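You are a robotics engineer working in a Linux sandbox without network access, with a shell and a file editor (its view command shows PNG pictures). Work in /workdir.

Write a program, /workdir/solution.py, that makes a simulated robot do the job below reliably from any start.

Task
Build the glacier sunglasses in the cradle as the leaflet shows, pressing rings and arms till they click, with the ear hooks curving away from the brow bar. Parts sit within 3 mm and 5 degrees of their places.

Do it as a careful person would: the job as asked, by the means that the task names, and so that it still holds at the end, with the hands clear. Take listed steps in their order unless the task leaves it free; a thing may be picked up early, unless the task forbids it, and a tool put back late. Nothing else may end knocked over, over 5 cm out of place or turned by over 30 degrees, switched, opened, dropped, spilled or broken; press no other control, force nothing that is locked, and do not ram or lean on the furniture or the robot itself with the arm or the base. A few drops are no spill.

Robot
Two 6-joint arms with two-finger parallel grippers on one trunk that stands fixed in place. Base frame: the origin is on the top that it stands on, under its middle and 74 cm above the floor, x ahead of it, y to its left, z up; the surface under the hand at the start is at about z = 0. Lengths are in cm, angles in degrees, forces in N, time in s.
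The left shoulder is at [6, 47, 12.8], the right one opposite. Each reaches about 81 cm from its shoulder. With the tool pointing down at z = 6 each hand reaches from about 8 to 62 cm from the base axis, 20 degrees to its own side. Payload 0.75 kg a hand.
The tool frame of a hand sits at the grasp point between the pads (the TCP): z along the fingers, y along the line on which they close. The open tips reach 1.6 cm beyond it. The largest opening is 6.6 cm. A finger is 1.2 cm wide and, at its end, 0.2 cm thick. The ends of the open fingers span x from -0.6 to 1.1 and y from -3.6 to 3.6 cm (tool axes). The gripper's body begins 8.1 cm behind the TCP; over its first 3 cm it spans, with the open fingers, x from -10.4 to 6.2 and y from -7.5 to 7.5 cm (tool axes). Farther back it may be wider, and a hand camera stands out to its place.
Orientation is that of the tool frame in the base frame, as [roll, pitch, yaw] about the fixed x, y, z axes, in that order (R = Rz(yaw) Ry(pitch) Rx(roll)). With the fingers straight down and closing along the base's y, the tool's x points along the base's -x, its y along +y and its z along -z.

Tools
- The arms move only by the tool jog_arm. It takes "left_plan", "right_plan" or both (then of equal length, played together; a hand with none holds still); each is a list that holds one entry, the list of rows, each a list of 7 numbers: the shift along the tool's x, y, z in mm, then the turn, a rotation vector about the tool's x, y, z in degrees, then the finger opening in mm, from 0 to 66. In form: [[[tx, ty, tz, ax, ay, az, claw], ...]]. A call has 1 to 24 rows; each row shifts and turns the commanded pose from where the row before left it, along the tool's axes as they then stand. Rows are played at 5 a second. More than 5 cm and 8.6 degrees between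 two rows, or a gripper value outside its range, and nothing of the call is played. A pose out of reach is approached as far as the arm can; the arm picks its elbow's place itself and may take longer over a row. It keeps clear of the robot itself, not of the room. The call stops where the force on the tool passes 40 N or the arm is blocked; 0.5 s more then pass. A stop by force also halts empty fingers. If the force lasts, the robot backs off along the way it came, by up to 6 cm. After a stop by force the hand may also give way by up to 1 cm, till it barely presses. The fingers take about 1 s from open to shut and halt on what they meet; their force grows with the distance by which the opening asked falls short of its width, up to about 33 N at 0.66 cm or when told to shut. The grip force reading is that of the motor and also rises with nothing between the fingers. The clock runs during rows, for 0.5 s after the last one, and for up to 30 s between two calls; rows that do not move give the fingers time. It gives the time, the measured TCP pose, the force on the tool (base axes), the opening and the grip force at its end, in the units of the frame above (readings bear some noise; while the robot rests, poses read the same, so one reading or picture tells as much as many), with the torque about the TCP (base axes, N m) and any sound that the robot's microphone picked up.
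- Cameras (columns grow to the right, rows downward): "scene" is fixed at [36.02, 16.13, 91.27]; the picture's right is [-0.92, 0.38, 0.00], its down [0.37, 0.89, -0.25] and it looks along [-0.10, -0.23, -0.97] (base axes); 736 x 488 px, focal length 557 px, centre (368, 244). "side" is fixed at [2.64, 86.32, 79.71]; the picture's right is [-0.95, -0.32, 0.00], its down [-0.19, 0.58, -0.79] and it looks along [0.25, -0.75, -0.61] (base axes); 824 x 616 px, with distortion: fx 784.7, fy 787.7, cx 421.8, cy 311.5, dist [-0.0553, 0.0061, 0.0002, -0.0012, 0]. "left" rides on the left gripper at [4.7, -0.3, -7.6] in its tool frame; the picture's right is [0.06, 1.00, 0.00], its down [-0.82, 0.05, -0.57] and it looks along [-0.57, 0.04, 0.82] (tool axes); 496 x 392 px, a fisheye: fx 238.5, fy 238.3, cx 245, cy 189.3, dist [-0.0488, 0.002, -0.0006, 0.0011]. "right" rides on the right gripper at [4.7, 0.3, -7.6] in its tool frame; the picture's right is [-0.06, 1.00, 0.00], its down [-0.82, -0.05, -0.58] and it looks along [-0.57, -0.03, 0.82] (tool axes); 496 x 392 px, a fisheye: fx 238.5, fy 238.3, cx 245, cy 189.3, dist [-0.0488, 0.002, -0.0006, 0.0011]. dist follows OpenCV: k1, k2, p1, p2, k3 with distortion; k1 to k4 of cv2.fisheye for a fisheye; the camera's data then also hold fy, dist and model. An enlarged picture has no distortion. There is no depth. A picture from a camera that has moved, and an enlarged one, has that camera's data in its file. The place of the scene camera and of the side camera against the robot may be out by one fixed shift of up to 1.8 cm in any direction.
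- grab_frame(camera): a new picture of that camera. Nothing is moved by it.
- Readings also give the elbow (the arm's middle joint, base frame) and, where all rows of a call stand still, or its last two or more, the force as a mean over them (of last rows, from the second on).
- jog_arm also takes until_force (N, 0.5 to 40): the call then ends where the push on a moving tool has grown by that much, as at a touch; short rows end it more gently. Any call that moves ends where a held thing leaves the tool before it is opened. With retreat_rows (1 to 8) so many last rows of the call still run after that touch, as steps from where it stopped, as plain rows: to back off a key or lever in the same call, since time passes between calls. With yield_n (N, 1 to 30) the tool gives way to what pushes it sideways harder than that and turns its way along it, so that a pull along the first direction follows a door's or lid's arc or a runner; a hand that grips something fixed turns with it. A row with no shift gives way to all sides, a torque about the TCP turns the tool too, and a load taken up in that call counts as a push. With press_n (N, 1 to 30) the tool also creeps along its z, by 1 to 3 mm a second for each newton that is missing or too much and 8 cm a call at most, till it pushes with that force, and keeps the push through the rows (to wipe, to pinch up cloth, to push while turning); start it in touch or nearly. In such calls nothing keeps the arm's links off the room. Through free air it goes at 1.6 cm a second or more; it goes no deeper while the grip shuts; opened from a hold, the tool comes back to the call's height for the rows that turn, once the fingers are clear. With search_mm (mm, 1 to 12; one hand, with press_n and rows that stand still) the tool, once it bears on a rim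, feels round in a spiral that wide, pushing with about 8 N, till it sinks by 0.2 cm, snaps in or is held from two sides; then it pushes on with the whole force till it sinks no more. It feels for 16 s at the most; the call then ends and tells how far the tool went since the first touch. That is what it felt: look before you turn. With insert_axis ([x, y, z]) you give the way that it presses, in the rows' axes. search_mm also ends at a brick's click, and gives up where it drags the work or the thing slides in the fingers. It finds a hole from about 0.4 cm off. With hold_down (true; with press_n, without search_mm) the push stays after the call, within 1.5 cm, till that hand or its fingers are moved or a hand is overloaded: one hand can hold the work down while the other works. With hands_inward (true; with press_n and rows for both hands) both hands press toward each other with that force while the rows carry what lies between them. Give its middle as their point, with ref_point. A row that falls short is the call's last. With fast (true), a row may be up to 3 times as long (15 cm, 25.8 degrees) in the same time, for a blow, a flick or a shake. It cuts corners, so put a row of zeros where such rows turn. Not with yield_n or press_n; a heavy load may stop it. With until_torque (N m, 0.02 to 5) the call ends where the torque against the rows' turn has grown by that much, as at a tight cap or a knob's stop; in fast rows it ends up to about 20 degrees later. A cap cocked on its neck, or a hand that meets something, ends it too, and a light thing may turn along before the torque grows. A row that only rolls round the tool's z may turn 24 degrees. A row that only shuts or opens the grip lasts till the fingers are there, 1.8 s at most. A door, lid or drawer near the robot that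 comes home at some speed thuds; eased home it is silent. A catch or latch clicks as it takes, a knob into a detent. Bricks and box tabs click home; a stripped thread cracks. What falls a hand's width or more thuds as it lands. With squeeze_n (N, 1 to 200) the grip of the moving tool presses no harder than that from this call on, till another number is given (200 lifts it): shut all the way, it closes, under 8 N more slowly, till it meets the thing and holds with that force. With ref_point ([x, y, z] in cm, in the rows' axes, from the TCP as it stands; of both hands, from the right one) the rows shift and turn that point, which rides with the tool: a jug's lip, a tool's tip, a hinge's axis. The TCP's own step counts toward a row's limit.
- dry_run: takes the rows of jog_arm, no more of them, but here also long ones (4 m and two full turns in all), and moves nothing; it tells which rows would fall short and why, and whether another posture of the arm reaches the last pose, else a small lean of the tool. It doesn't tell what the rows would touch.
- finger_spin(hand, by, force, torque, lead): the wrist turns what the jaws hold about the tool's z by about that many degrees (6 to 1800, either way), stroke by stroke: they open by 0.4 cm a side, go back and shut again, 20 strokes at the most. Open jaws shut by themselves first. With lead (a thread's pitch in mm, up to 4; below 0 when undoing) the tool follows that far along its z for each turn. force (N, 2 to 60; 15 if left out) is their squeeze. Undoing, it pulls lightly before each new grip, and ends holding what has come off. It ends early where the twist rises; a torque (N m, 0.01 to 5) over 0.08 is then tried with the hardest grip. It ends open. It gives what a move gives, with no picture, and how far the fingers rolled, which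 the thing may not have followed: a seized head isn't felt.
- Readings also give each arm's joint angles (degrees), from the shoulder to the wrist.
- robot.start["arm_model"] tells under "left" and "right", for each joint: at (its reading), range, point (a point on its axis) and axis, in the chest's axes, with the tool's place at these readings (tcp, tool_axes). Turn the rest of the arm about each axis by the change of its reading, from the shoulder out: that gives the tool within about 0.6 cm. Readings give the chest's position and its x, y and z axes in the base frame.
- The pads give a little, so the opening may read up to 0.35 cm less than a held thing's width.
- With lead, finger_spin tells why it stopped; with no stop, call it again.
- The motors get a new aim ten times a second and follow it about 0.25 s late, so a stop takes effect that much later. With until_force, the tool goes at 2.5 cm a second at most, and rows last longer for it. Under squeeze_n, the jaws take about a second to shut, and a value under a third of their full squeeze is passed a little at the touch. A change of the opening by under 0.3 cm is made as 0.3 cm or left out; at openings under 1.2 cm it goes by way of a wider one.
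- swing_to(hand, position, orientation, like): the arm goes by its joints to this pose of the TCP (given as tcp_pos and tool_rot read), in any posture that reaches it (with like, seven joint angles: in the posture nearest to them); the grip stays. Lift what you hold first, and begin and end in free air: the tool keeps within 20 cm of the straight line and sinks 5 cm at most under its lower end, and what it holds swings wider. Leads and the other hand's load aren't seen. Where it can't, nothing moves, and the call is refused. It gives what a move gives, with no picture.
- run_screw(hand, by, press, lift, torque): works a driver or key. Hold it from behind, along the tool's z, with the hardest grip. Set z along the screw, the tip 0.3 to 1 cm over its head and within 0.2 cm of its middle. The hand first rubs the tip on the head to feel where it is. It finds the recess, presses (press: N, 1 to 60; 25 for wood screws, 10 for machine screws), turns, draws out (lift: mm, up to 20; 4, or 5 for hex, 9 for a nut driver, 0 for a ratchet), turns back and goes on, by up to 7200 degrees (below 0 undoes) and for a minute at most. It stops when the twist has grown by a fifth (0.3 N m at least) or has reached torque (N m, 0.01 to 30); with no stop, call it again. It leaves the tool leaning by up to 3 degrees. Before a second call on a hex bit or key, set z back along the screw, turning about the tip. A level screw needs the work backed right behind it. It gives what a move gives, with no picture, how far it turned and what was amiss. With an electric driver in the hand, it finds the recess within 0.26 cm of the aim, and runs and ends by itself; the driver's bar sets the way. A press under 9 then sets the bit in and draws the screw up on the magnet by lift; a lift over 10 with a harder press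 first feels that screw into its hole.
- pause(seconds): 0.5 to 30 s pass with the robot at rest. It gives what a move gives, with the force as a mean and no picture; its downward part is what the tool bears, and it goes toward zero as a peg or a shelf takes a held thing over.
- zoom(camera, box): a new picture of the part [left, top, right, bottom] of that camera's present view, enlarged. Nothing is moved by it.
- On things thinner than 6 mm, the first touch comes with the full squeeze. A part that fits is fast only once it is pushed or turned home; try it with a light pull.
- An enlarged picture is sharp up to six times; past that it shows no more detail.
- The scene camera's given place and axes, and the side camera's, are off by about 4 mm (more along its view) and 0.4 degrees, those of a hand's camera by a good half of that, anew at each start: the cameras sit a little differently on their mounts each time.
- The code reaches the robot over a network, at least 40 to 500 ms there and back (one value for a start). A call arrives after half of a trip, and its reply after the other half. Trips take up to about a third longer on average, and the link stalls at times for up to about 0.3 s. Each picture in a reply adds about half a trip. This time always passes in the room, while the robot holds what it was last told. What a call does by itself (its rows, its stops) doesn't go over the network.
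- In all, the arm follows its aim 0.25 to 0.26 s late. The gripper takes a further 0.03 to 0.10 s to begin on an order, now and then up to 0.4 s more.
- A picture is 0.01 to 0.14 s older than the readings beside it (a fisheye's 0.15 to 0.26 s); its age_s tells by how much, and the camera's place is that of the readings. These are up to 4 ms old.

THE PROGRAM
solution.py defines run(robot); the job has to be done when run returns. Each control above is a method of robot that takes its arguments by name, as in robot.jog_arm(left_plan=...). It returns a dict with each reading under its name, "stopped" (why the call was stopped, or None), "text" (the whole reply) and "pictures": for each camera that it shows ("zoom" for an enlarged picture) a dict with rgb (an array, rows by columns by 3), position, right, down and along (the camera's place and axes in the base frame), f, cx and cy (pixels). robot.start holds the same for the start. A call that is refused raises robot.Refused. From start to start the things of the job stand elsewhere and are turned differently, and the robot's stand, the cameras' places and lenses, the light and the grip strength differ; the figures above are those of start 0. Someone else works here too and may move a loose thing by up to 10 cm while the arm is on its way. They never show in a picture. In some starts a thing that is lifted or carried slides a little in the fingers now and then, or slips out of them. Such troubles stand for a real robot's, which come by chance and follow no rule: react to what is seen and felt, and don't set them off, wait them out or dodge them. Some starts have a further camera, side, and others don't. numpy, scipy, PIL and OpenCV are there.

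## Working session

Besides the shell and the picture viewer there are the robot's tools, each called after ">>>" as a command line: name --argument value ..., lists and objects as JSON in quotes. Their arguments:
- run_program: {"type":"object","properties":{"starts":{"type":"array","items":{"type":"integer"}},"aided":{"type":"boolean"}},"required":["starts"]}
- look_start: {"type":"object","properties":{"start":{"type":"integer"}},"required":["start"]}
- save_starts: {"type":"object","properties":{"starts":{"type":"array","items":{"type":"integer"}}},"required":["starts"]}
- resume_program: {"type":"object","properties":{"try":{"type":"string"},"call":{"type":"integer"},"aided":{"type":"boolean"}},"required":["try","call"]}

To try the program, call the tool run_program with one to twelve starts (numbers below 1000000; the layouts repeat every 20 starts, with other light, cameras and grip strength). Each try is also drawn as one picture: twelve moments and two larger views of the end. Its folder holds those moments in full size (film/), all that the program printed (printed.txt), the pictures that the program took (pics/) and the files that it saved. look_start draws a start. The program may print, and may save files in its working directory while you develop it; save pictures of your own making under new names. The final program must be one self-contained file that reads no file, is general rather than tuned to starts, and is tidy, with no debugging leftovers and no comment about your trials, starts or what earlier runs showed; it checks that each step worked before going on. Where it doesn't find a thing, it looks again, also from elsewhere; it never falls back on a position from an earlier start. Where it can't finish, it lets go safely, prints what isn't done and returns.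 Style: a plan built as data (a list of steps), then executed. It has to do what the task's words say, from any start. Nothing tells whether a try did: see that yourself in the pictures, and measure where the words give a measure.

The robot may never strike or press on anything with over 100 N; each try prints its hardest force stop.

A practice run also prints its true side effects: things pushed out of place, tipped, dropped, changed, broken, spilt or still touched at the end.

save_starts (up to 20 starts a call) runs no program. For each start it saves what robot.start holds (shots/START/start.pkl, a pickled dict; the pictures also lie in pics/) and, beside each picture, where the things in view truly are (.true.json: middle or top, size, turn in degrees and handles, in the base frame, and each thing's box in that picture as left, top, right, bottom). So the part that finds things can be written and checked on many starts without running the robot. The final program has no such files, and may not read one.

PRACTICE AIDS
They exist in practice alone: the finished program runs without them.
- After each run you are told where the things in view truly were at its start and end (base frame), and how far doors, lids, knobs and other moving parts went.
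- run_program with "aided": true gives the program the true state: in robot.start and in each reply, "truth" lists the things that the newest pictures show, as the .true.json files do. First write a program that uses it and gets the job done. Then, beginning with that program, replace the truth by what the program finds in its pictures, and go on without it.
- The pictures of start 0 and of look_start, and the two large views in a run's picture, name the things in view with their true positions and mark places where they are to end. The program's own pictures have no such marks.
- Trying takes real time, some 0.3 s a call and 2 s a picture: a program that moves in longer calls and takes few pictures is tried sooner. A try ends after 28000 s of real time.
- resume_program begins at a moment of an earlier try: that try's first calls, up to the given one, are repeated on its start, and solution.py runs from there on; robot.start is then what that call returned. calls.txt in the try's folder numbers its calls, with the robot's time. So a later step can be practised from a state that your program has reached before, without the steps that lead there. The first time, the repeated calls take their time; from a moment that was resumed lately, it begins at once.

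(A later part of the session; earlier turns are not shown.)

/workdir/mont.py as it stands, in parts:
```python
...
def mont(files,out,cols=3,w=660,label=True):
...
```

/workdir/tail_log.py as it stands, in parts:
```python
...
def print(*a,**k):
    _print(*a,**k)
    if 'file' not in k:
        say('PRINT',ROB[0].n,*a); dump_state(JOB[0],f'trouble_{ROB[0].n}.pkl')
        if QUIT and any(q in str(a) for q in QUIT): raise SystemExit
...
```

>>> run_program --starts '[800,825,848,869,890,914,935,956,981,1002,1033,1059]' --aided false

```text
start 800: the program ran to its end; ended at 3968 s after 1923 calls; force stops 0; side effects: none; picture: runs/036_start800/film.png
truly, at the start (base frame, cm): glacier frame middle [41.5, 16.2, 2.1], turned -90.0 degrees; dark lens middle [31.0, 21.2, 1.9], turned -90.0 degrees; side shield middle [40.8, -8.0, 2.1], turned -126.0 degrees; ear hook middle [41.1, -20.3, 3.7], turned -90.0 degrees; dark lens middle [31.0, 12.2, 1.9], turned -90.0 degrees; side shield middle [38.8, -12.8, 2.1], turned 121.0 degrees; ear hook middle [41.1, -24.8, 3.7], turned -90.0 degrees; lens ring middle [31.0, -13.8, 1.9], turned -90.0 degrees; temple arm middle [42.7, 2.8, 6.4], turned -90.0 degrees; lens ring middle [31.0, -22.8, 1.9], turned -90.0 degrees; temple arm middle [42.7, -3.2, 6.4], turned -90.0 degrees; frame cradle middle [33.0, -0.3, 1.9], turned -90.0 degrees; small parts board middle [35.5, -0.3, 1.7], turned -90.0 degrees; glacier sunglasses leaflet middle [59.2, 1.2, 13.3], turned -93.0 degrees; orange cloth middle [35.6, -57.7, 2.0], its own corners [[30.0, -52.7, 0.1], [26.5, -59.2, 0.8], [45.3, -60.9, 0.1], [40.4, -48.5, 0.1]], 23% lying open
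truly, at the end (base frame, cm): glacier frame middle [32.9, -0.1, 3.2], turned -89.0 degrees; dark lens middle [32.9, -3.7, 2.9], turned -90.0 degrees; side shield middle [33.8, -7.1, 5.3], turned -89.0 degrees; ear hook middle [32.8, -7.1, 14.8], turned -90.0 degrees; dark lens middle [32.9, 3.5, 2.9], turned -89.0 degrees; side shield middle [33.6, 7.0, 5.3], turned 92.0 degrees; ear hook middle [32.6, 7.0, 14.8], turned -90.0 degrees; lens ring middle [32.8, 3.5, 3.3], turned -89.0 degrees; temple arm middle [33.6, 7.0, 8.8], turned -87.0 degrees; lens ring middle [32.9, -3.7, 3.3], turned -89.0 degrees; temple arm middle [33.8, -7.1, 8.8], turned -90.0 degrees; frame cradle middle [32.8, -0.2, 1.9], turned -91.0 degrees; purple t-shirt middle [38.3, 58.3, 4.8], its own corners (two of the hem, then the upper outer ends) [[37.4, 67.7, 0.8], [40.1, 57.3, 0.6], [25.3, 66.4, 1.6], [44.2, 65.2, 0.5]], the middle of its top edge [35.0, 47.3, 0.9], 12% lying open; orange cloth middle [35.6, -57.7, 2.0], its own corners [[30.0, -52.7, 0.1], [26.5, -59.2, 0.8], [45.3, -60.9, 0.1], [40.4, -48.5, 0.1]], 23% lying open; small parts board middle [35.1, -0.4, 1.7], turned -91.0 degrees; laundry tray middle [36.0, 57.5, 2.5], turned 180.0 degrees
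left hook: the hook does not come into line
The sunglasses are built.

start 825: the program ran to its end; ended at 2820 s after 1774 calls; force stops 0; side effects: none; picture: runs/036_start825/film.png
truly, at the start (base frame, cm): glacier frame middle [41.5, 16.2, 2.1], turned -90.0 degrees; dark lens middle [31.0, 21.2, 1.9], turned -90.0 degrees; side shield middle [43.8, -14.3, 2.1], turned -174.0 degrees; ear hook middle [41.1, -20.3, 3.7], turned -90.0 degrees; dark lens middle [31.0, 12.2, 1.9], turned -90.0 degrees; side shield middle [45.4, -6.7, 2.1], turned -126.0 degrees; ear hook middle [41.1, -24.8, 3.7], turned -90.0 degrees; lens ring middle [31.0, -13.8, 1.9], turned -90.0 degrees; temple arm middle [42.7, 2.8, 6.4], turned -90.0 degrees; lens ring middle [31.0, -22.8, 1.9], turned -90.0 degrees; temple arm middle [42.7, -3.2, 6.4], turned -90.0 degrees; frame cradle middle [33.0, -0.3, 1.9], turned -90.0 degrees; small parts board middle [35.5, -0.3, 1.7], turned -90.0 degrees; glacier sunglasses leaflet middle [59.1, -0.8, 13.3], turned -91.0 degrees; orange cloth middle [35.7, -57.7, 2.0], its own corners [[30.0, -52.7, 0.1], [26.6, -59.2, 0.8], [45.3, -60.8, 0.1], [40.5, -48.5, 0.1]], 23% lying open
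truly, at the end (base frame, cm): glacier frame middle [32.9, -0.5, 3.2], turned -92.0 degrees; dark lens middle [32.7, -4.1, 2.9], turned -89.0 degrees; side shield middle [33.4, -7.5, 5.3], turned -92.0 degrees; ear hook middle [32.4, -7.5, 14.8], turned -91.0 degrees; dark lens middle [33.0, 3.1, 2.9], turned -85.0 degrees; side shield middle [34.0, 6.5, 5.3], turned -92.0 degrees; ear hook middle [33.0, 6.6, 14.8], turned -92.0 degrees; lens ring middle [33.0, 3.1, 3.3], turned -94.0 degrees; temple arm middle [33.9, 6.6, 8.8], turned -92.0 degrees; lens ring middle [32.7, -4.1, 3.3], turned -95.0 degrees; temple arm middle [33.4, -7.5, 8.8], turned -92.0 degrees; orange cloth middle [35.7, -57.7, 2.0], its own corners [[30.0, -52.7, 0.1], [26.6, -59.2, 0.8], [45.3, -60.8, 0.1], [40.5, -48.5, 0.1]], 23% lying open; frame cradle middle [32.8, -0.3, 1.9], turned -91.0 degrees; purple t-shirt middle [38.2, 58.3, 4.8], its own corners (two of the hem, then the upper outer ends) [[37.4, 67.7, 0.8], [40.1, 57.3, 0.6], [25.3, 66.4, 1.6], [44.2, 65.3, 0.5]], the middle of its top edge [35.0, 47.3, 0.9], 12% lying open; small parts board middle [35.2, -0.5, 1.7], turned -91.0 degrees; laundry tray middle [36.0, 57.5, 2.5], turned -180.0 degrees
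left lens: the lens does not go straight down
The sunglasses are built.

start 848: the program ran to its end; ended at 2808 s after 1698 calls; force stops 0; side effects: none; picture: runs/036_start848/film.png
truly, at the start (base frame, cm): glacier frame middle [40.5, 20.7, 2.0], turned -105.0 degrees; dark lens middle [31.0, 21.2, 1.9], turned -90.0 degrees; side shield middle [45.4, -3.2, 2.1], turned 172.0 degrees; ear hook middle [41.1, -20.3, 3.7], turned -90.0 degrees; dark lens middle [31.0, 12.2, 1.9], turned -90.0 degrees; side shield middle [42.2, -12.6, 2.1], turned -109.0 degrees; ear hook middle [41.1, -24.8, 3.7], turned -90.0 degrees; lens ring middle [31.0, -13.8, 1.9], turned -90.0 degrees; temple arm middle [42.7, 2.8, 6.4], turned -90.0 degrees; lens ring middle [31.0, -22.8, 1.9], turned -90.0 degrees; temple arm middle [42.7, -3.2, 6.4], turned -90.0 degrees; frame cradle middle [33.0, -0.3, 1.9], turned -90.0 degrees; small parts board middle [35.5, -0.3, 1.7], turned -90.0 degrees; glacier sunglasses leaflet middle [58.9, 4.4, 13.3], turned -90.0 degrees
truly, at the end (base frame, cm): glacier frame middle [32.6, -0.4, 3.2], turned -92.0 degrees; dark lens middle [32.5, -4.1, 2.9], turned -98.0 degrees; side shield middle [33.7, 6.6, 5.3], turned -91.0 degrees; ear hook middle [32.2, -7.5, 14.8], turned -92.0 degrees; dark lens middle [32.8, 3.2, 2.9], turned -91.0 degrees; side shield middle [33.1, -7.6, 5.3], turned -93.0 degrees; ear hook middle [32.7, 6.6, 14.8], turned -92.0 degrees; lens ring middle [32.8, 3.2, 3.3], turned -92.0 degrees; temple arm middle [33.7, 6.6, 8.8], turned -92.0 degrees; lens ring middle [32.5, -4.0, 3.3], turned -91.0 degrees; temple arm middle [33.2, -7.5, 8.8], turned -93.0 degrees; frame cradle middle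 [32.7, -0.5, 1.9], turned -91.0 degrees; orange cloth middle [35.6, -57.7, 2.0], its own corners [[30.0, -52.7, 0.1], [26.5, -59.2, 0.8], [45.3, -60.9, 0.1], [40.4, -48.5, 0.1]], 23% lying open; purple t-shirt middle [38.3, 58.3, 4.8], its own corners (two of the hem, then the upper outer ends) [[37.4, 67.7, 0.8], [40.1, 57.3, 0.6], [25.3, 66.4, 1.6], [44.2, 65.2, 0.5]], the middle of its top edge [35.0, 47.3, 0.9], 12% lying open; small parts board middle [35.1, -0.6, 1.7], turned -90.0 degrees; laundry tray middle [36.0, 57.5, 2.5], turned 180.0 degrees
The sunglasses are built.

start 869: the program ran to its end; ended at 3522 s after 1812 calls; force stops 0; side effects: none; picture: runs/036_start869/film.png
truly, at the start (base frame, cm): glacier frame middle [41.5, 21.2, 2.1], turned -90.0 degrees; dark lens middle [31.0, 26.2, 1.9], turned -90.0 degrees; side shield middle [41.5, -5.3, 2.1], turned -90.0 degrees; ear hook middle [41.1, -15.3, 3.7], turned -90.0 degrees; dark lens middle [31.0, 17.2, 1.9], turned -90.0 degrees; side shield middle [41.2, -2.5, 2.1], turned 98.0 degrees; ear hook middle [41.1, -19.8, 3.7], turned -90.0 degrees; lens ring middle [31.0, -8.8, 1.9], turned -90.0 degrees; temple arm middle [42.7, 7.8, 6.4], turned -90.0 degrees; lens ring middle [31.0, -17.8, 1.9], turned -90.0 degrees; temple arm middle [42.7, 1.8, 6.4], turned -90.0 degrees; frame cradle middle [33.0, 4.7, 1.9], turned -90.0 degrees; small parts board middle [35.5, 4.7, 1.7], turned -90.0 degrees; glacier sunglasses leaflet middle [59.0, 1.2, 13.3], turned -88.0 degrees
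truly, at the end (base frame, cm): glacier frame middle [32.9, 4.8, 3.2], turned -89.0 degrees; dark lens middle [33.0, 1.2, 2.9], turned -89.0 degrees; side shield middle [33.9, -2.2, 5.3], turned -89.0 degrees; ear hook middle [32.9, -2.3, 14.8], turned -88.0 degrees; dark lens middle [32.8, 8.4, 2.9], turned -87.0 degrees; side shield middle [33.6, 11.8, 5.3], turned 91.0 degrees; ear hook middle [32.5, 11.8, 14.8], turned -88.0 degrees; lens ring middle [32.8, 8.4, 3.3], turned -89.0 degrees; temple arm middle [33.5, 11.8, 8.8], turned -88.0 degrees; lens ring middle [33.0, 1.2, 3.3], turned -89.0 degrees; temple arm middle [33.8, -2.3, 8.8], turned -87.0 degrees; orange cloth middle [35.6, -52.7, 2.0], its own corners [[30.0, -47.7, 0.1], [26.5, -54.2, 0.8], [45.3, -55.9, 0.1], [40.4, -43.5, 0.1]], 23% lying open; frame cradle middle [32.8, 4.6, 1.9], turned -90.0 degrees; purple t-shirt middle [38.3, 63.3, 4.8], its own corners (two of the hem, then the upper outer ends) [[37.4, 72.7, 0.8], [40.1, 62.3, 0.6], [25.3, 71.4, 1.6], [44.2, 70.2, 0.5]], the middle of its top edge [35.0, 52.3, 0.9], 12% lying open; laundry tray middle [36.0, 62.5, 2.5], turned 180.0 degrees; small parts board middle [35.2, 4.6, 1.7], turned -90.0 degrees
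left lens: the lens is not in its place
The sunglasses are built.

start 890: the program ran to its end; ended at 2934 s after 1710 calls; force stops 0; side effects: none; picture: runs/036_start890/film.png
truly, at the start (base frame, cm): glacier frame middle [41.5, 16.2, 2.1], turned -90.0 degrees; dark lens middle [31.0, 21.2, 1.9], turned -90.0 degrees; side shield middle [39.4, -11.1, 2.1], turned 178.0 degrees; ear hook middle [41.1, -20.3, 3.7], turned -90.0 degrees; dark lens middle [31.0, 12.2, 1.9], turned -90.0 degrees; side shield middle [44.8, -16.8, 2.1], turned -12.0 degrees; ear hook middle [41.1, -24.8, 3.7], turned -90.0 degrees; lens ring middle [31.0, -13.8, 1.9], turned -90.0 degrees; temple arm middle [42.7, 2.8, 6.4], turned -90.0 degrees; lens ring middle [31.0, -22.8, 1.9], turned -90.0 degrees; temple arm middle [42.7, -3.2, 6.4], turned -90.0 degrees; frame cradle middle [33.0, -0.3, 1.9], turned -90.0 degrees; small parts board middle [35.5, -0.3, 1.7], turned -90.0 degrees; glacier sunglasses leaflet middle [59.0, 4.5, 13.3], turned -89.0 degrees
truly, at the end (base frame, cm): glacier frame middle [33.0, 0.0, 3.2], turned -90.0 degrees; dark lens middle [33.0, -3.6, 2.9], turned -92.0 degrees; side shield middle [33.8, -7.0, 5.3], turned 90.0 degrees; ear hook middle [32.8, -7.1, 14.8], turned -89.0 degrees; dark lens middle [33.0, 3.6, 2.9], turned -94.0 degrees; side shield middle [33.8, 7.0, 5.3], turned -88.0 degrees; ear hook middle [32.8, 7.0, 14.8], turned -89.0 degrees; lens ring middle [32.9, 3.6, 3.3], turned -89.0 degrees; temple arm middle [33.7, 7.0, 8.8], turned -89.0 degrees; lens ring middle [33.0, -3.6, 3.3], turned -94.0 degrees; temple arm middle [33.8, -7.1, 8.8], turned -90.0 degrees; frame cradle middle [32.9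, -0.1, 1.9], turned -90.0 degrees; orange cloth middle [35.7, -57.7, 2.0], its own corners [[30.0, -52.7, 0.1], [26.6, -59.2, 0.8], [45.3, -60.8, 0.1], [40.5, -48.5, 0.1]], 23% lying open; purple t-shirt middle [38.2, 58.3, 4.8], its own corners (two of the hem, then the upper outer ends) [[37.4, 67.7, 0.8], [40.1, 57.3, 0.6], [25.3, 66.4, 1.6], [44.2, 65.3, 0.5]], the middle of its top edge [35.0, 47.3, 0.9], 12% lying open; small parts board middle [35.3, -0.3, 1.7], turned -90.0 degrees; laundry tray middle [36.0, 57.5, 2.5], turned -180.0 degrees
left lens: the lens does not come into line
The sunglasses are built.

start 914: the program ran to its end; ended at 2823 s after 1770 calls; force stops 0; side effects: none; picture: runs/036_start914/film.png
truly, at the start (base frame, cm): glacier frame middle [41.6, 18.9, 2.1], turned 113.0 degrees; dark lens middle [31.0, 21.2, 1.9], turned -90.0 degrees; side shield middle [41.5, -10.3, 2.1], turned -90.0 degrees; ear hook middle [41.1, -20.3, 3.7], turned -90.0 degrees; dark lens middle [31.0, 12.2, 1.9], turned -90.0 degrees; side shield middle [41.5, -15.3, 2.1], turned -90.0 degrees; ear hook middle [41.1, -24.8, 3.7], turned -90.0 degrees; lens ring middle [31.0, -13.8, 1.9], turned -90.0 degrees; temple arm middle [42.7, 2.8, 6.4], turned -90.0 degrees; lens ring middle [31.0, -22.8, 1.9], turned -90.0 degrees; temple arm middle [42.7, -3.2, 6.4], turned -90.0 degrees; frame cradle middle [33.0, -0.3, 1.9], turned -90.0 degrees; small parts board middle [35.5, -0.3, 1.7], turned -90.0 degrees; glacier sunglasses leaflet middle [59.6, 5.1, 13.3], turned -93.0 degrees
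truly, at the end (base frame, cm): glacier frame middle [32.9, -0.1, 3.2], turned -90.0 degrees; dark lens middle [32.8, 3.5, 2.9], turned -87.0 degrees; side shield middle [33.7, -7.1, 5.3], turned -91.0 degrees; ear hook middle [32.7, -7.2, 14.8], turned -90.0 degrees; dark lens middle [32.9, -3.7, 2.9], turned -86.0 degrees; side shield middle [33.6, 6.9, 5.3], turned -88.0 degrees; ear hook middle [32.7, 6.9, 14.8], turned -91.0 degrees; lens ring middle [32.8, 3.5, 3.3], turned -101.0 degrees; temple arm middle [33.6, 6.9, 8.8], turned -87.0 degrees; lens ring middle [32.9, -3.7, 3.3], turned -96.0 degrees; temple arm middle [33.7, -7.2, 8.8], turned -91.0 degrees; frame cradle middle [32.8, -0.2, 1.9], turned -90.0 degrees; orange cloth middle [35.7, -57.7, 2.0], its own corners [[30.0, -52.7, 0.1], [26.6, -59.2, 0.8], [45.3, -60.8, 0.1], [40.5, -48.5, 0.1]], 23% lying open; purple t-shirt middle [38.2, 58.3, 4.8], its own corners (two of the hem, then the upper outer ends) [[37.4, 67.7, 0.8], [40.1, 57.3, 0.6], [25.3, 66.4, 1.6], [44.2, 65.3, 0.5]], the middle of its top edge [35.0, 47.3, 0.9], 12% lying open; small parts board middle [35.2, -0.3, 1.7], turned -90.0 degrees; laundry tray middle [36.0, 57.5, 2.5], turned -180.0 degrees
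The sunglasses are built.

start 935: the program ran to its end; ended at 3540 s after 1735 calls; force stops 0; side effects: none; picture: runs/036_start935/film.png
truly, at the start (base frame, cm): glacier frame middle [41.5, 16.2, 2.1], turned -90.0 degrees; dark lens middle [31.0, 21.2, 1.9], turned -90.0 degrees; side shield middle [42.7, -7.5, 2.1], turned 178.0 degrees; ear hook middle [41.1, -20.3, 3.7], turned -90.0 degrees; dark lens middle [31.0, 12.2, 1.9], turned -90.0 degrees; side shield middle [44.2, -15.7, 2.1], turned 143.0 degrees; ear hook middle [41.1, -24.8, 3.7], turned -90.0 degrees; lens ring middle [31.0, -13.8, 1.9], turned -90.0 degrees; temple arm middle [42.7, 2.8, 6.4], turned -90.0 degrees; lens ring middle [31.0, -22.8, 1.9], turned -90.0 degrees; temple arm middle [42.7, -3.2, 6.4], turned -90.0 degrees; frame cradle middle [33.0, -0.3, 1.9], turned -90.0 degrees; small parts board middle [35.5, -0.3, 1.7], turned -90.0 degrees; glacier sunglasses leaflet middle [58.8, -2.3, 13.3], turned -86.0 degrees; purple t-shirt middle [38.3, 58.3, 4.8], its own corners (two of the hem, then the upper outer ends) [[37.4, 67.7, 0.8], [40.1, 57.3, 0.6], [25.3, 66.4, 1.6], [44.2, 65.2, 0.5]], the middle of its top edge [35.0, 47.3, 0.9], 12% lying open; laundry tray middle [36.0, 57.5, 2.5], turned 180.0 degrees
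truly, at the end (base frame, cm): glacier frame middle [32.8, -0.2, 3.2], turned -89.0 degrees; dark lens middle [32.8, 3.3, 2.9], turned -88.0 degrees; side shield middle [33.5, 6.8, 5.3], turned -88.0 degrees; ear hook middle [32.8, -7.3, 14.8], turned -89.0 degrees; dark lens middle [32.8, -3.9, 2.9], turned -89.0 degrees; side shield middle [33.7, -7.3, 5.3], turned 90.0 degrees; ear hook middle [32.5, 6.8, 14.8], turned -89.0 degrees; lens ring middle [32.7, 3.4, 3.3], turned -89.0 degrees; temple arm middle [33.5, 6.8, 8.8], turned -88.0 degrees; lens ring middle [32.9, -3.8, 3.3], turned -92.0 degrees; temple arm middle [33.7, -7.3, 8.8], turned -89.0 degrees; frame cradle middle [32.8, -0.3, 1.9], turned -91.0 degrees; orange cloth middle [35.6, -57.7, 2.0], its own corners [[30.0, -52.7, 0.1], [26.5, -59.2, 0.8], [45.3, -60.9, 0.1], [40.4, -48.5, 0.1]], 23% lying open; purple t-shirt middle [38.3, 58.3, 4.8], its own corners (two of the hem, then the upper outer ends) [[37.4, 67.7, 0.8], [40.1, 57.3, 0.6], [25.3, 66.4, 1.6], [44.2, 65.2, 0.5]], the middle of its top edge [35.0, 47.3, 0.9], 12% lying open; small parts board middle [35.1, -0.4, 1.7], turned -91.0 degrees; laundry tray middle [36.0, 57.5, 2.5], turned 180.0 degrees
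left shield: the shield is not in its place
The sunglasses are built.

start 956: the program ran to its end; ended at 2665 s after 1513 calls; force stops 0; side effects: none; picture: runs/036_start956/film.png
truly, at the start (base frame, cm): glacier frame middle [40.3, 23.4, 2.1], turned 61.0 degrees; dark lens middle [31.0, 26.2, 1.9], turned -90.0 degrees; side shield middle [45.4, -2.3, 2.1], turned -155.0 degrees; ear hook middle [41.1, -15.3, 3.7], turned -90.0 degrees; dark lens middle [31.0, 17.2, 1.9], turned -90.0 degrees; side shield middle [43.1, -9.6, 2.1], turned 100.0 degrees; ear hook middle [41.1, -19.8, 3.7], turned -90.0 degrees; lens ring middle [31.0, -8.8, 1.9], turned -90.0 degrees; temple arm middle [42.7, 7.8, 6.4], turned -90.0 degrees; lens ring middle [31.0, -17.8, 1.9], turned -90.0 degrees; temple arm middle [42.7, 1.8, 6.4], turned -90.0 degrees; frame cradle middle [33.0, 4.7, 1.9], turned -90.0 degrees; small parts board middle [35.5, 4.7, 1.7], turned -90.0 degrees; glacier sunglasses leaflet middle [59.2, 7.9, 13.3], turned -90.0 degrees; purple t-shirt middle [38.3, 63.3, 4.8], its own corners (two of the hem, then the upper outer ends) [[37.4, 72.7, 0.8], [40.1, 62.3, 0.6], [25.3, 71.4, 1.6], [44.2, 70.2, 0.5]], the middle of its top edge [35.0, 52.3, 0.9], 12% lying open; laundry tray middle [36.0, 62.5, 2.5], turned 180.0 degrees
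truly, at the end (base frame, cm): glacier frame middle [32.7, 4.6, 3.2], turned -89.0 degrees; dark lens middle [32.8, 0.9, 2.9], turned -89.0 degrees; side shield middle [33.4, 11.6, 5.3], turned -88.0 degrees; ear hook middle [32.7, -2.5, 14.8], turned -89.0 degrees; dark lens middle [32.6, 8.1, 2.9], turned -88.0 degrees; side shield middle [33.7, -2.4, 5.3], turned 90.0 degrees; ear hook middle [32.4, 11.6, 14.8], turned -88.0 degrees; lens ring middle [32.6, 8.2, 3.3], turned -86.0 degrees; temple arm middle [33.4, 11.6, 8.8], turned -88.0 degrees; lens ring middle [32.8, 1.0, 3.3], turned -86.0 degrees; temple arm middle [33.7, -2.5, 8.8], turned -90.0 degrees; frame cradle middle [32.8, 4.7, 1.9], turned -90.0 degrees; orange cloth middle [35.6, -52.7, 2.0], its own corners [[30.0, -47.7, 0.1], [26.5, -54.2, 0.8], [45.3, -55.9, 0.1], [40.4, -43.5, 0.1]], 23% lying open; purple t-shirt middle [38.3, 63.3, 4.8], its own corners (two of the hem, then the upper outer ends) [[37.4, 72.7, 0.8], [40.1, 62.3, 0.6], [25.3, 71.4, 1.6], [44.2, 70.2, 0.5]], the middle of its top edge [35.0, 52.3, 0.9], 12% lying open; small parts board middle [35.2, 4.7, 1.7], turned -90.0 degrees; laundry tray middle [36.0, 62.5, 2.5], turned 180.0 degrees
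The sunglasses are built.

start 981: the program ran to its end; ended at 3777 s after 2029 calls; force stops 0; side effects: none; picture: runs/036_start981/film.png
truly, at the start (base frame, cm): glacier frame middle [39.2, 21.7, 2.2], turned -34.0 degrees; dark lens middle [31.0, 26.2, 1.9], turned -90.0 degrees; side shield middle [41.9, 3.8, 2.1], turned 92.0 degrees; ear hook middle [41.1, -15.3, 3.7], turned -90.0 degrees; dark lens middle [31.0, 17.2, 1.9], turned -90.0 degrees; side shield middle [41.5, -10.3, 2.1], turned -90.0 degrees; ear hook middle [41.1, -19.8, 3.7], turned -90.0 degrees; lens ring middle [31.0, -8.8, 1.9], turned -90.0 degrees; temple arm middle [42.7, 7.8, 6.4], turned -90.0 degrees; lens ring middle [31.0, -17.8, 1.9], turned -90.0 degrees; temple arm middle [42.7, 1.8, 6.4], turned -90.0 degrees; frame cradle middle [33.0, 4.7, 1.9], turned -90.0 degrees; small parts board middle [35.5, 4.7, 1.7], turned -90.0 degrees; glacier sunglasses leaflet middle [59.6, 9.5, 13.3], turned -91.0 degrees; purple t-shirt middle [38.2, 63.3, 4.8], its own corners (two of the hem, then the upper outer ends) [[37.4, 72.7, 0.8], [40.1, 62.3, 0.6], [25.3, 71.4, 1.6], [44.2, 70.3, 0.5]], the middle of its top edge [35.0, 52.3, 0.9], 12% lying open; laundry tray middle [36.0, 62.5, 2.5], turned -180.0 degrees
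truly, at the end (base frame, cm): glacier frame middle [32.8, 4.6, 3.2], turned -89.0 degrees; dark lens middle [32.8, 8.2, 2.9], turned -148.0 degrees; side shield middle [33.5, 11.7, 5.3], turned 92.0 degrees; ear hook middle [32.8, -2.4, 14.8], turned -89.0 degrees; dark lens middle [33.0, 1.0, 2.9], turned -83.0 degrees; side shield middle [33.8, -2.4, 5.3], turned -88.0 degrees; ear hook middle [32.5, 11.7, 14.8], turned -88.0 degrees; lens ring middle [32.8, 8.2, 3.3], turned -88.0 degrees; temple arm middle [33.5, 11.7, 8.8], turned -88.0 degrees; lens ring middle [32.9, 1.0, 3.3], turned -91.0 degrees; temple arm middle [33.8, -2.4, 8.8], turned -89.0 degrees; frame cradle middle [32.8, 4.6, 1.9], turned -90.0 degrees; orange cloth middle [35.7, -52.7, 2.0], its own corners [[30.0, -47.7, 0.1], [26.6, -54.2, 0.8], [45.3, -55.8, 0.1], [40.5, -43.5, 0.1]], 23% lying open; purple t-shirt middle [38.2, 63.3, 4.8], its own corners (two of the hem, then the upper outer ends) [[37.4, 72.7, 0.8], [40.1, 62.3, 0.6], [25.3, 71.4, 1.6], [44.2, 70.3, 0.5]], the middle of its top edge [35.0, 52.3, 0.9], 12% lying open; small parts board middle [35.3, 4.6, 1.7], turned -90.0 degrees; laundry tray middle [36.0, 62.5, 2.5], turned -180.0 degrees
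right ring: the ring does not go straight down
The sunglasses are built.

start 1002: the program ran to its end; ended at 3911 s after 2539 calls; force stops 0; side effects: none; picture: runs/036_start1002/film.png
truly, at the start (base frame, cm): glacier frame middle [38.9, 17.2, 2.1], turned -29.0 degrees; dark lens middle [31.0, 21.2, 2.0], turned -90.0 degrees; side shield middle [39.9, -10.0, 2.1], turned 12.0 degrees; ear hook middle [41.1, -20.3, 3.7], turned -90.0 degrees; dark lens middle [31.0, 12.2, 1.9], turned -90.0 degrees; side shield middle [41.5, -15.3, 2.1], turned -90.0 degrees; ear hook middle [41.1, -24.8, 3.7], turned -90.0 degrees; lens ring middle [31.0, -13.8, 1.9], turned -90.0 degrees; temple arm middle [42.7, 2.8, 6.4], turned -90.0 degrees; lens ring middle [31.0, -22.8, 1.9], turned -90.0 degrees; temple arm middle [42.7, -3.2, 6.4], turned -90.0 degrees; frame cradle middle [33.0, -0.3, 1.9], turned -90.0 degrees; small parts board middle [35.5, -0.3, 1.7], turned -90.0 degrees; glacier sunglasses leaflet middle [59.0, -2.2, 13.3], turned -90.0 degrees
truly, at the end (base frame, cm): glacier frame middle [32.3, -0.5, 3.2], turned -93.0 degrees; dark lens middle [32.4, 3.1, 2.9], turned -153.0 degrees; side shield middle [32.7, -7.6, 5.3], turned 87.0 degrees; ear hook middle [31.8, -7.5, 14.9], turned -93.0 degrees; dark lens middle [32.1, -4.1, 2.9], turned -94.0 degrees; side shield middle [33.3, 6.5, 5.3], turned -90.0 degrees; ear hook middle [32.4, 6.6, 14.8], turned -92.0 degrees; lens ring middle [32.4, 3.1, 3.3], turned -96.0 degrees; temple arm middle [33.4, 6.5, 8.8], turned -92.0 degrees; lens ring middle [32.1, -4.1, 3.3], turned -94.0 degrees; temple arm middle [32.7, -7.6, 8.8], turned -93.0 degrees; frame cradle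 middle [32.3, -0.6, 1.9], turned -91.0 degrees; orange cloth middle [35.7, -57.7, 2.0], its own corners [[30.0, -52.7, 0.1], [26.6, -59.2, 0.8], [45.3, -60.8, 0.1], [40.5, -48.5, 0.1]], 23% lying open; purple t-shirt middle [38.2, 58.3, 4.8], its own corners (two of the hem, then the upper outer ends) [[37.4, 67.7, 0.8], [40.1, 57.3, 0.6], [25.3, 66.4, 1.6], [44.2, 65.3, 0.5]], the middle of its top edge [35.0, 47.3, 0.9], 12% lying open; small parts board middle [34.9, -0.5, 1.7], turned -91.0 degrees; laundry tray middle [36.0, 57.5, 2.5], turned -180.0 degrees
left lens: the frame slipped out of the right hand
left lens: the lens slipped out of the left hand
The sunglasses are built.

start 1033: the program ran to its end; ended at 3202 s after 1817 calls; force stops 0; side effects: none; picture: runs/036_start1033/film.png
truly, at the start (base frame, cm): glacier frame middle [39.6, 19.1, 2.0], turned -162.0 degrees; dark lens middle [31.0, 21.2, 1.9], turned -90.0 degrees; side shield middle [42.9, -8.6, 2.1], turned -99.0 degrees; ear hook middle [41.1, -20.3, 3.7], turned -90.0 degrees; dark lens middle [31.0, 12.2, 1.9], turned -90.0 degrees; side shield middle [47.5, -15.6, 0.5], turned -97.0 degrees; ear hook middle [41.1, -24.8, 3.7], turned -90.0 degrees; lens ring middle [31.0, -13.8, 1.9], turned -90.0 degrees; temple arm middle [42.7, 2.8, 6.4], turned -90.0 degrees; lens ring middle [31.0, -22.8, 1.9], turned -90.0 degrees; temple arm middle [42.7, -3.2, 6.4], turned -90.0 degrees; frame cradle middle [33.0, -0.3, 1.9], turned -90.0 degrees; small parts board middle [35.5, -0.3, 1.7], turned -90.0 degrees; glacier sunglasses leaflet middle [59.5, 1.0, 13.3], turned -88.0 degrees
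truly, at the end (base frame, cm): glacier frame middle [32.7, -0.3, 3.2], turned -91.0 degrees; dark lens middle [32.7, -3.9, 2.9], turned -90.0 degrees; side shield middle [33.7, 6.6, 5.3], turned -91.0 degrees; ear hook middle [32.4, -7.4, 14.8], turned -92.0 degrees; dark lens middle [32.8, 3.3, 2.9], turned -90.0 degrees; side shield middle [33.4, -7.5, 5.3], turned -91.0 degrees; ear hook middle [32.7, 6.8, 14.8], turned -92.0 degrees; lens ring middle [32.8, 3.3, 3.3], turned -90.0 degrees; temple arm middle [33.7, 6.7, 8.8], turned -91.0 degrees; lens ring middle [32.6, -3.9, 3.3], turned -92.0 degrees; temple arm middle [33.4, -7.4, 8.8], turned -92.0 degrees; frame cradle middle [32.7, -0.3, 1.9], turned -91.0 degrees; orange cloth middle [35.6, -57.7, 2.0], its own corners [[30.0, -52.7, 0.1], [26.5, -59.2, 0.8], [45.3, -60.9, 0.1], [40.4, -48.5, 0.1]], 23% lying open; purple t-shirt middle [38.3, 58.3, 4.8], its own corners (two of the hem, then the upper outer ends) [[37.4, 67.7, 0.8], [40.1, 57.3, 0.6], [25.3, 66.4, 1.6], [44.2, 65.2, 0.5]], the middle of its top edge [35.0, 47.3, 0.9], 12% lying open; laundry tray middle [36.0, 57.5, 2.5], turned 180.0 degrees; small parts board middle [35.1, -0.4, 1.7], turned -91.0 degrees
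right shield: the shield is not in its place
The sunglasses are built.

start 1059: the program ran to its end; ended at 2956 s after 1807 calls; force stops 0; side effects: none; picture: runs/036_start1059/film.png
truly, at the start (base frame, cm): glacier frame middle [38.9, 21.4, 1.9], turned 109.0 degrees; dark lens middle [31.0, 21.2, 1.9], turned -90.0 degrees; side shield middle [47.5, -0.9, 0.5], turned 2.0 degrees; ear hook middle [41.1, -20.3, 3.7], turned -90.0 degrees; dark lens middle [31.0, 12.2, 1.9], turned -90.0 degrees; side shield middle [44.9, 8.7, 2.1], turned 78.0 degrees; ear hook middle [41.1, -24.8, 3.7], turned -90.0 degrees; lens ring middle [31.0, -13.8, 1.9], turned -90.0 degrees; temple arm middle [42.7, 2.8, 6.4], turned -90.0 degrees; lens ring middle [31.0, -22.8, 1.9], turned -90.0 degrees; temple arm middle [42.7, -3.2, 6.4], turned -90.0 degrees; frame cradle middle [33.0, -0.3, 1.9], turned -90.0 degrees; small parts board middle [35.5, -0.3, 1.7], turned -90.0 degrees; glacier sunglasses leaflet middle [59.0, -4.7, 13.3], turned -89.0 degrees
truly, at the end (base frame, cm): glacier frame middle [32.8, -0.6, 3.2], turned -92.0 degrees; dark lens middle [32.7, -4.1, 2.9], turned -96.0 degrees; side shield middle [33.4, -7.7, 5.3], turned -92.0 degrees; ear hook middle [32.4, -7.6, 14.8], turned -92.0 degrees; dark lens middle [32.9, 3.0, 2.9], turned -92.0 degrees; side shield middle [33.8, 6.4, 5.3], turned 90.0 degrees; ear hook middle [32.8, 6.5, 14.8], turned -92.0 degrees; lens ring middle [32.9, 3.0, 3.3], turned -95.0 degrees; temple arm middle [33.8, 6.5, 8.8], turned -91.0 degrees; lens ring middle [32.7, -4.2, 3.3], turned -93.0 degrees; temple arm middle [33.4, -7.6, 8.8], turned -92.0 degrees; frame cradle middle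 [32.7, -0.4, 1.9], turned -91.0 degrees; orange cloth middle [35.7, -57.7, 2.0], its own corners [[30.0, -52.7, 0.1], [26.6, -59.2, 0.8], [45.3, -60.8, 0.1], [40.5, -48.5, 0.1]], 23% lying open; purple t-shirt middle [38.2, 58.3, 4.8], its own corners (two of the hem, then the upper outer ends) [[37.4, 67.7, 0.8], [40.1, 57.3, 0.6], [25.3, 66.4, 1.6], [44.2, 65.3, 0.5]], the middle of its top edge [35.0, 47.3, 0.9], 12% lying open; small parts board middle [35.1, -0.6, 1.7], turned -91.0 degrees; laundry tray middle [36.0, 57.5, 2.5], turned -180.0 degrees
left lens: the lens is not in its place
The sunglasses are built.
```

```bash
cd /workdir && cmp solution.py final_035.py && echo "solution.py == final_035.py"; ls runs/036_start1002 runs/036_start1002/film | head -40; head -c 1500 runs/036_start1002/calls.txt; echo; for d in runs/036_start*; do echo "$d: snap $(grep -c -i -E 'snap|click' $d/calls.txt) thud $(grep -c -i thud $d/calls.txt) stopped $(grep -c -i stopped $d/calls.txt)"; done; cat mont.py
```

```text
solution.py == final_035.py
runs/036_start1002:
calls.txt
film
film.png
pics
printed.txt
solution.py

runs/036_start1002/film:
00_0s.png
01_73s.png
02_173s.png
03_426s.png
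04_730s.png
05_1001s.png
06_1374s.png
07_1880s.png
08_2445s.png
09_3004s.png
10_3506s.png
11_3911s.png
1 0.1 s grab_frame
2 1.3 s pause
3 1.4 s grab_frame
4 1.5 s grab_frame
5 2.9 s pause
6 3.0 s grab_frame
7 4.3 s pause
8 4.4 s grab_frame
9 8.0 s jog_arm
10 8.9 s jog_arm
11 9.9 s jog_arm
12 11.0 s pause
13 11.1 s zoom
14 12.8 s jog_arm
15 13.8 s pause
16 13.9 s zoom
17 15.6 s jog_arm
18 17.3 s pause
19 17.4 s grab_frame
20 19.8 s jog_arm
21 20.8 s jog_arm
22 21.8 s jog_arm
23 22.8 s pause
24 22.9 s zoom
25 24.6 s jog_arm
26 25.7 s pause
27 25.8 s zoom
28 27.4 s jog_arm
29 29.1 s pause
30 29.2 s grab_frame
31 31.8 s jog_arm
32 32.8 s jog_arm
33 35.2 s jog_arm
34 36.2 s jog_arm
35 37.3 s pause
36 37.4 s grab_frame
37 37.5 s grab_frame
38 44.3 s jog_arm
39 45.3 s jog_arm
40 47.2 s jog_arm
41 48.2 s jog_arm
42 49.3 s pause
43 49.4 s grab_frame
44 50.6 s pause
45 50.8 s grab_frame
46 50.9 s zoom
47 55.9 s jog_arm
48 56.9 s jog_arm
49 58.0 s pause
50 58.0 s grab_frame
51 59.3 s pause
52 59.4 s grab_frame
53 59.5 s zoom
54 67.4 s jog_arm
55 68.4 s jog_arm
56 70.8 s jog_arm
57 71.8 s jog_arm
58 72.9 s pause
59 73.0 s grab_frame
60 73.2 s grab_frame
61 83.8 s jog_arm
62 84.9 s jog_arm
63 87.3 s jog_arm
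64 88.3 s jog_arm
65 89.4 s pause
66 89.5 s grab_frame
67 90.8 s pause
68 90.9 s grab_frame
69 91.0 s zoom
70 95.4 s jog_arm
71 96.4 s jog_arm
72 97.5 s pause
73 97.6 s grab_frame
74 98.9 s pause
75 99.0 s grab_frame
76 99.2 s zoom
77 105.3 s jog_arm
78 106.3 s jog_arm
79 111.8 s jog_arm
80 112.8 s jog_arm
81 113.8 s pause
82 113.9 s grab_frame
83 114.0 s grab_frame
84 122.1 s jog_arm
8
runs/036_start1002: snap 0 thud 0 stopped 0
runs/036_start1033: snap 0 thud 0 stopped 0
runs/036_start1059: snap 0 thud 0 stopped 0
runs/036_start800: snap 0 thud 0 stopped 0
runs/036_start825: snap 0 thud 0 stopped 0
runs/036_start848: snap 0 thud 0 stopped 0
runs/036_start869: snap 0 thud 0 stopped 0
runs/036_start890: snap 0 thud 0 stopped 0
runs/036_start914: snap 0 thud 0 stopped 0
runs/036_start935: snap 0 thud 0 stopped 0
runs/036_start956: snap 0 thud 0 stopped 0
runs/036_start981: snap 0 thud 0 stopped 0
import sys,cv2,numpy as np
def mont(files,out,cols=3,w=660,label=True):
    ims=[]
    for f in files:
        im=cv2.imread(f) if isinstance(f,str) else f
        h=int(w*im.shape[0]/im.shape[1]); im=cv2.resize(im,(w,h),interpolation=cv2.INTER_AREA if w<im.shape[1] else cv2.INTER_CUBIC)
        if label and isinstance(f,str): cv2.putText(im,f.split('/')[-1],(5,16),0,0.5,(0,255,255),1)
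        ims.append(im)
    H=max(i.shape[0] for i in ims)
    ims=[np.vstack([i,np.zeros((H-i.shape[0],w,3),np.uint8)]) for i in ims]
    while len(ims)%cols: ims.append(np.zeros_like(ims[0]))
    cv2.imwrite(out,np.vstack([np.hstack(ims[i:i+cols]) for i in range(0,len(ims),cols)]))
if __name__=='__main__':
    mont(sys.argv[4:],sys.argv[1],int(sys.argv[2]),int(sys.argv[3]))
```

View /workdir/runs/036_start1002/film.png

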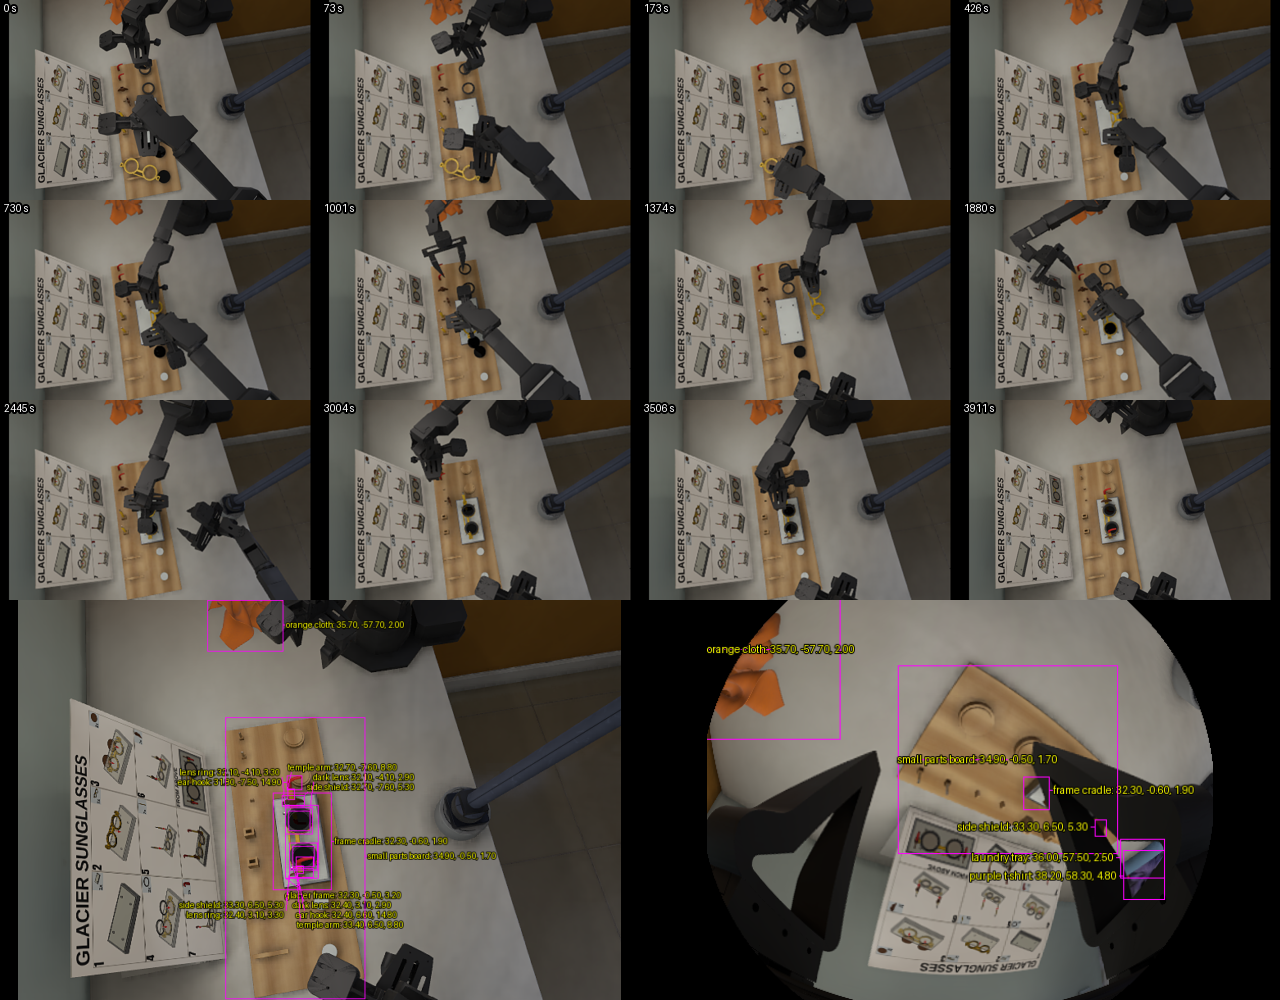

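```bash
cd /workdir && cat > an64.py <<'E'
import numpy as np
# start: cradle, frame (x,y,yaw); lenses, rings (x,y); arms, shields, hooks (x,y,yaw), from the reply of run 036
D={800:((32.8,-.2,-91),(32.9,-.1,-89),[(32.9,-3.7),(32.9,3.5),(32.8,3.5),(32.9,-3.7)],[(33.6,7.0,-87),(33.8,-7.1,-90),(33.8,-7.1,-89),(33.6,7.0,92)],[(32.8,-7.1,-90),(32.6,7.0,-90)]),
825:((32.8,-.3,-91),(32.9,-.5,-92),[(32.7,-4.1),(33.0,3.1),(33.0,3.1),(32.7,-4.1)],[(33.9,6.6,-92),(33.4,-7.5,-92),(33.4,-7.5,-92),(34.0,6.5,-92)],[(32.4,-7.5,-91),(33.0,6.6,-92)]),
848:((32.7,-.5,-91),(32.6,-.4,-92),[(32.5,-4.1),(32.8,3.2),(32.8,3.2),(32.5,-4.0)],[(33.7,6.6,-92),(33.2,-7.5,-93),(33.7,6.6,-91),(33.1,-7.6,-93)],[(32.2,-7.5,-92),(32.7,6.6,-92)]),
869:((32.8,4.6,-90),(32.9,4.8,-89),[(33.0,1.2),(32.8,8.4),(32.8,8.4),(33.0,1.2)],[(33.5,11.8,-88),(33.8,-2.3,-87),(33.9,-2.2,-89),(33.6,11.8,91)],[(32.9,-2.3,-88),(32.5,11.8,-88)]),
890:((32.9,-.1,-90),(33.0,0,-90),[(33.0,-3.6),(33.0,3.6),(32.9,3.6),(33.0,-3.6)],[(33.7,7.0,-89),(33.8,-7.1,-90),(33.8,-7.0,90),(33.8,7.0,-88)],[(32.8,-7.1,-89),(32.8,7.0,-89)]),
914:((32.8,-.2,-90),(32.9,-.1,-90),[(32.8,3.5),(32.9,-3.7),(32.8,3.5),(32.9,-3.7)],[(33.6,6.9,-87),(33.7,-7.2,-91),(33.7,-7.1,-91),(33.6,6.9,-88)],[(32.7,-7.2,-90),(32.7,6.9,-91)]),
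935:((32.8,-.3,-91),(32.8,-.2,-89),[(32.8,3.3),(32.8,-3.9),(32.7,3.4),(32.9,-3.8)],[(33.5,6.8,-88),(33.7,-7.3,-89),(33.5,6.8,-88),(33.7,-7.3,90)],[(32.8,-7.3,-89),(32.5,6.8,-89)]),
956:((32.8,4.7,-90),(32.7,4.6,-89),[(32.8,.9),(32.6,8.1),(32.6,8.2),(32.8,1.0)],[(33.4,11.6,-88),(33.7,-2.5,-90),(33.4,11.6,-88),(33.7,-2.4,90)],[(32.7,-2.5,-89),(32.4,11.6,-88)]),
981:((32.8,4.6,-90),(32.8,4.6,-89),[(32.8,8.2),(33.0,1.0),(32.8,8.2),(32.9,1.0)],[(33.5,11.7,-88),(33.8,-2.4,-89),(33.5,11.7,92),(33.8,-2.4,-88)],[(32.8,-2.4,-89),(32.5,11.7,-88)]),
1002:((32.3,-.6,-91),(32.3,-.5,-93),[(32.4,3.1),(32.1,-4.1),(32.4,3.1),(32.1,-4.1)],[(33.4,6.5,-92),(32.7,-7.6,-93),(32.7,-7.6,87),(33.3,6.5,-90)],[(31.8,-7.5,-93),(32.4,6.6,-92)]),
1033:((32.7,-.3,-91),(32.7,-.3,-91),[(32.7,-3.9),(32.8,3.3),(32.8,3.3),(32.6,-3.9)],[(33.7,6.7,-91),(33.4,-7.4,-92),(33.7,6.6,-91),(33.4,-7.5,-91)],[(32.4,-7.4,-92),(32.7,6.8,-92)]),
1059:((32.7,-.4,-91),(32.8,-.6,-92),[(32.7,-4.1),(32.9,3.0),(32.9,3.0),(32.7,-4.2)],[(33.8,6.5,-91),(33.4,-7.6,-92),(33.4,-7.7,-92),(33.8,6.4,90)],[(32.4,-7.6,-92),(32.8,6.5,-92)])}
def loc(h,p):
    a=np.radians(h[2]+90); d=np.subtract(p[:2],h[:2]); return np.array([[np.cos(a),np.sin(a)],[-np.sin(a),np.cos(a)]])@d
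for s,(c,f,rounds,posts,hooks) in D.items():
    off=lambda p,x,y:10*np.linalg.norm(loc(f,p)-(x,y*np.sign(loc(f,p)[1])))
    print(s,'frame %.1f mm %d deg |'%(10*np.linalg.norm(loc(c,f)),abs(f[2]-c[2])),'lens/ring %.1f mm |'%max(off(p,0,3.6) for p in rounds),
      'arm/shield %.1f mm %d deg |'%(max(off(p,.8,7.05) for p in posts),max(abs((p[2]-f[2]+90)%180-90) for p in posts)),
      'hook %.1f mm %d deg'%(max(off(p,-.2,7.05) for p in hooks),max(abs(p[2]-f[2]) for p in hooks)))
E
python an64.py
python - <<'E'
import glob,cv2,numpy as np
from mont import mont
ims=[]
for d in sorted(glob.glob('runs/036_start*'),key=lambda d:int(d.split('start')[1])):
    im=cv2.imread(sorted(glob.glob(d+'/film/*.png'))[-1]); cv2.putText(im,d.split('start')[1],(10,40),0,1.2,(0,255,255),2); ims.append(im)
mont(ims,'ends_036.png',4,480)
E
```

```text
800 frame 1.4 mm 2 deg | lens/ring 0.6 mm | arm/shield 0.4 mm 2 deg | hook 0.6 mm 1 deg
825 frame 2.2 mm 1 deg | lens/ring 0.7 mm | arm/shield 0.9 mm 0 deg | hook 0.7 mm 1 deg
848 frame 1.4 mm 1 deg | lens/ring 1.1 mm | arm/shield 1.4 mm 1 deg | hook 0.8 mm 0 deg
869 frame 2.2 mm 1 deg | lens/ring 0.4 mm | arm/shield 1.0 mm 2 deg | hook 0.9 mm 1 deg
890 frame 1.4 mm 0 deg | lens/ring 1.0 mm | arm/shield 1.1 mm 2 deg | hook 0.5 mm 1 deg
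914 frame 1.4 mm 0 deg | lens/ring 1.0 mm | arm/shield 1.1 mm 3 deg | hook 0.5 mm 1 deg
935 frame 1.0 mm 2 deg | lens/ring 1.2 mm | arm/shield 0.7 mm 1 deg | hook 0.9 mm 0 deg
956 frame 1.4 mm 1 deg | lens/ring 1.1 mm | arm/shield 1.0 mm 1 deg | hook 0.9 mm 1 deg
981 frame 0.0 mm 1 deg | lens/ring 1.4 mm | arm/shield 0.8 mm 1 deg | hook 0.9 mm 1 deg
1002 frame 1.0 mm 2 deg | lens/ring 0.9 mm | arm/shield 1.7 mm 3 deg | hook 0.8 mm 1 deg
1033 frame 0.0 mm 0 deg | lens/ring 0.6 mm | arm/shield 1.6 mm 1 deg | hook 0.9 mm 1 deg
1059 frame 2.2 mm 1 deg | lens/ring 1.0 mm | arm/shield 0.9 mm 2 deg | hook 0.7 mm 0 deg
```

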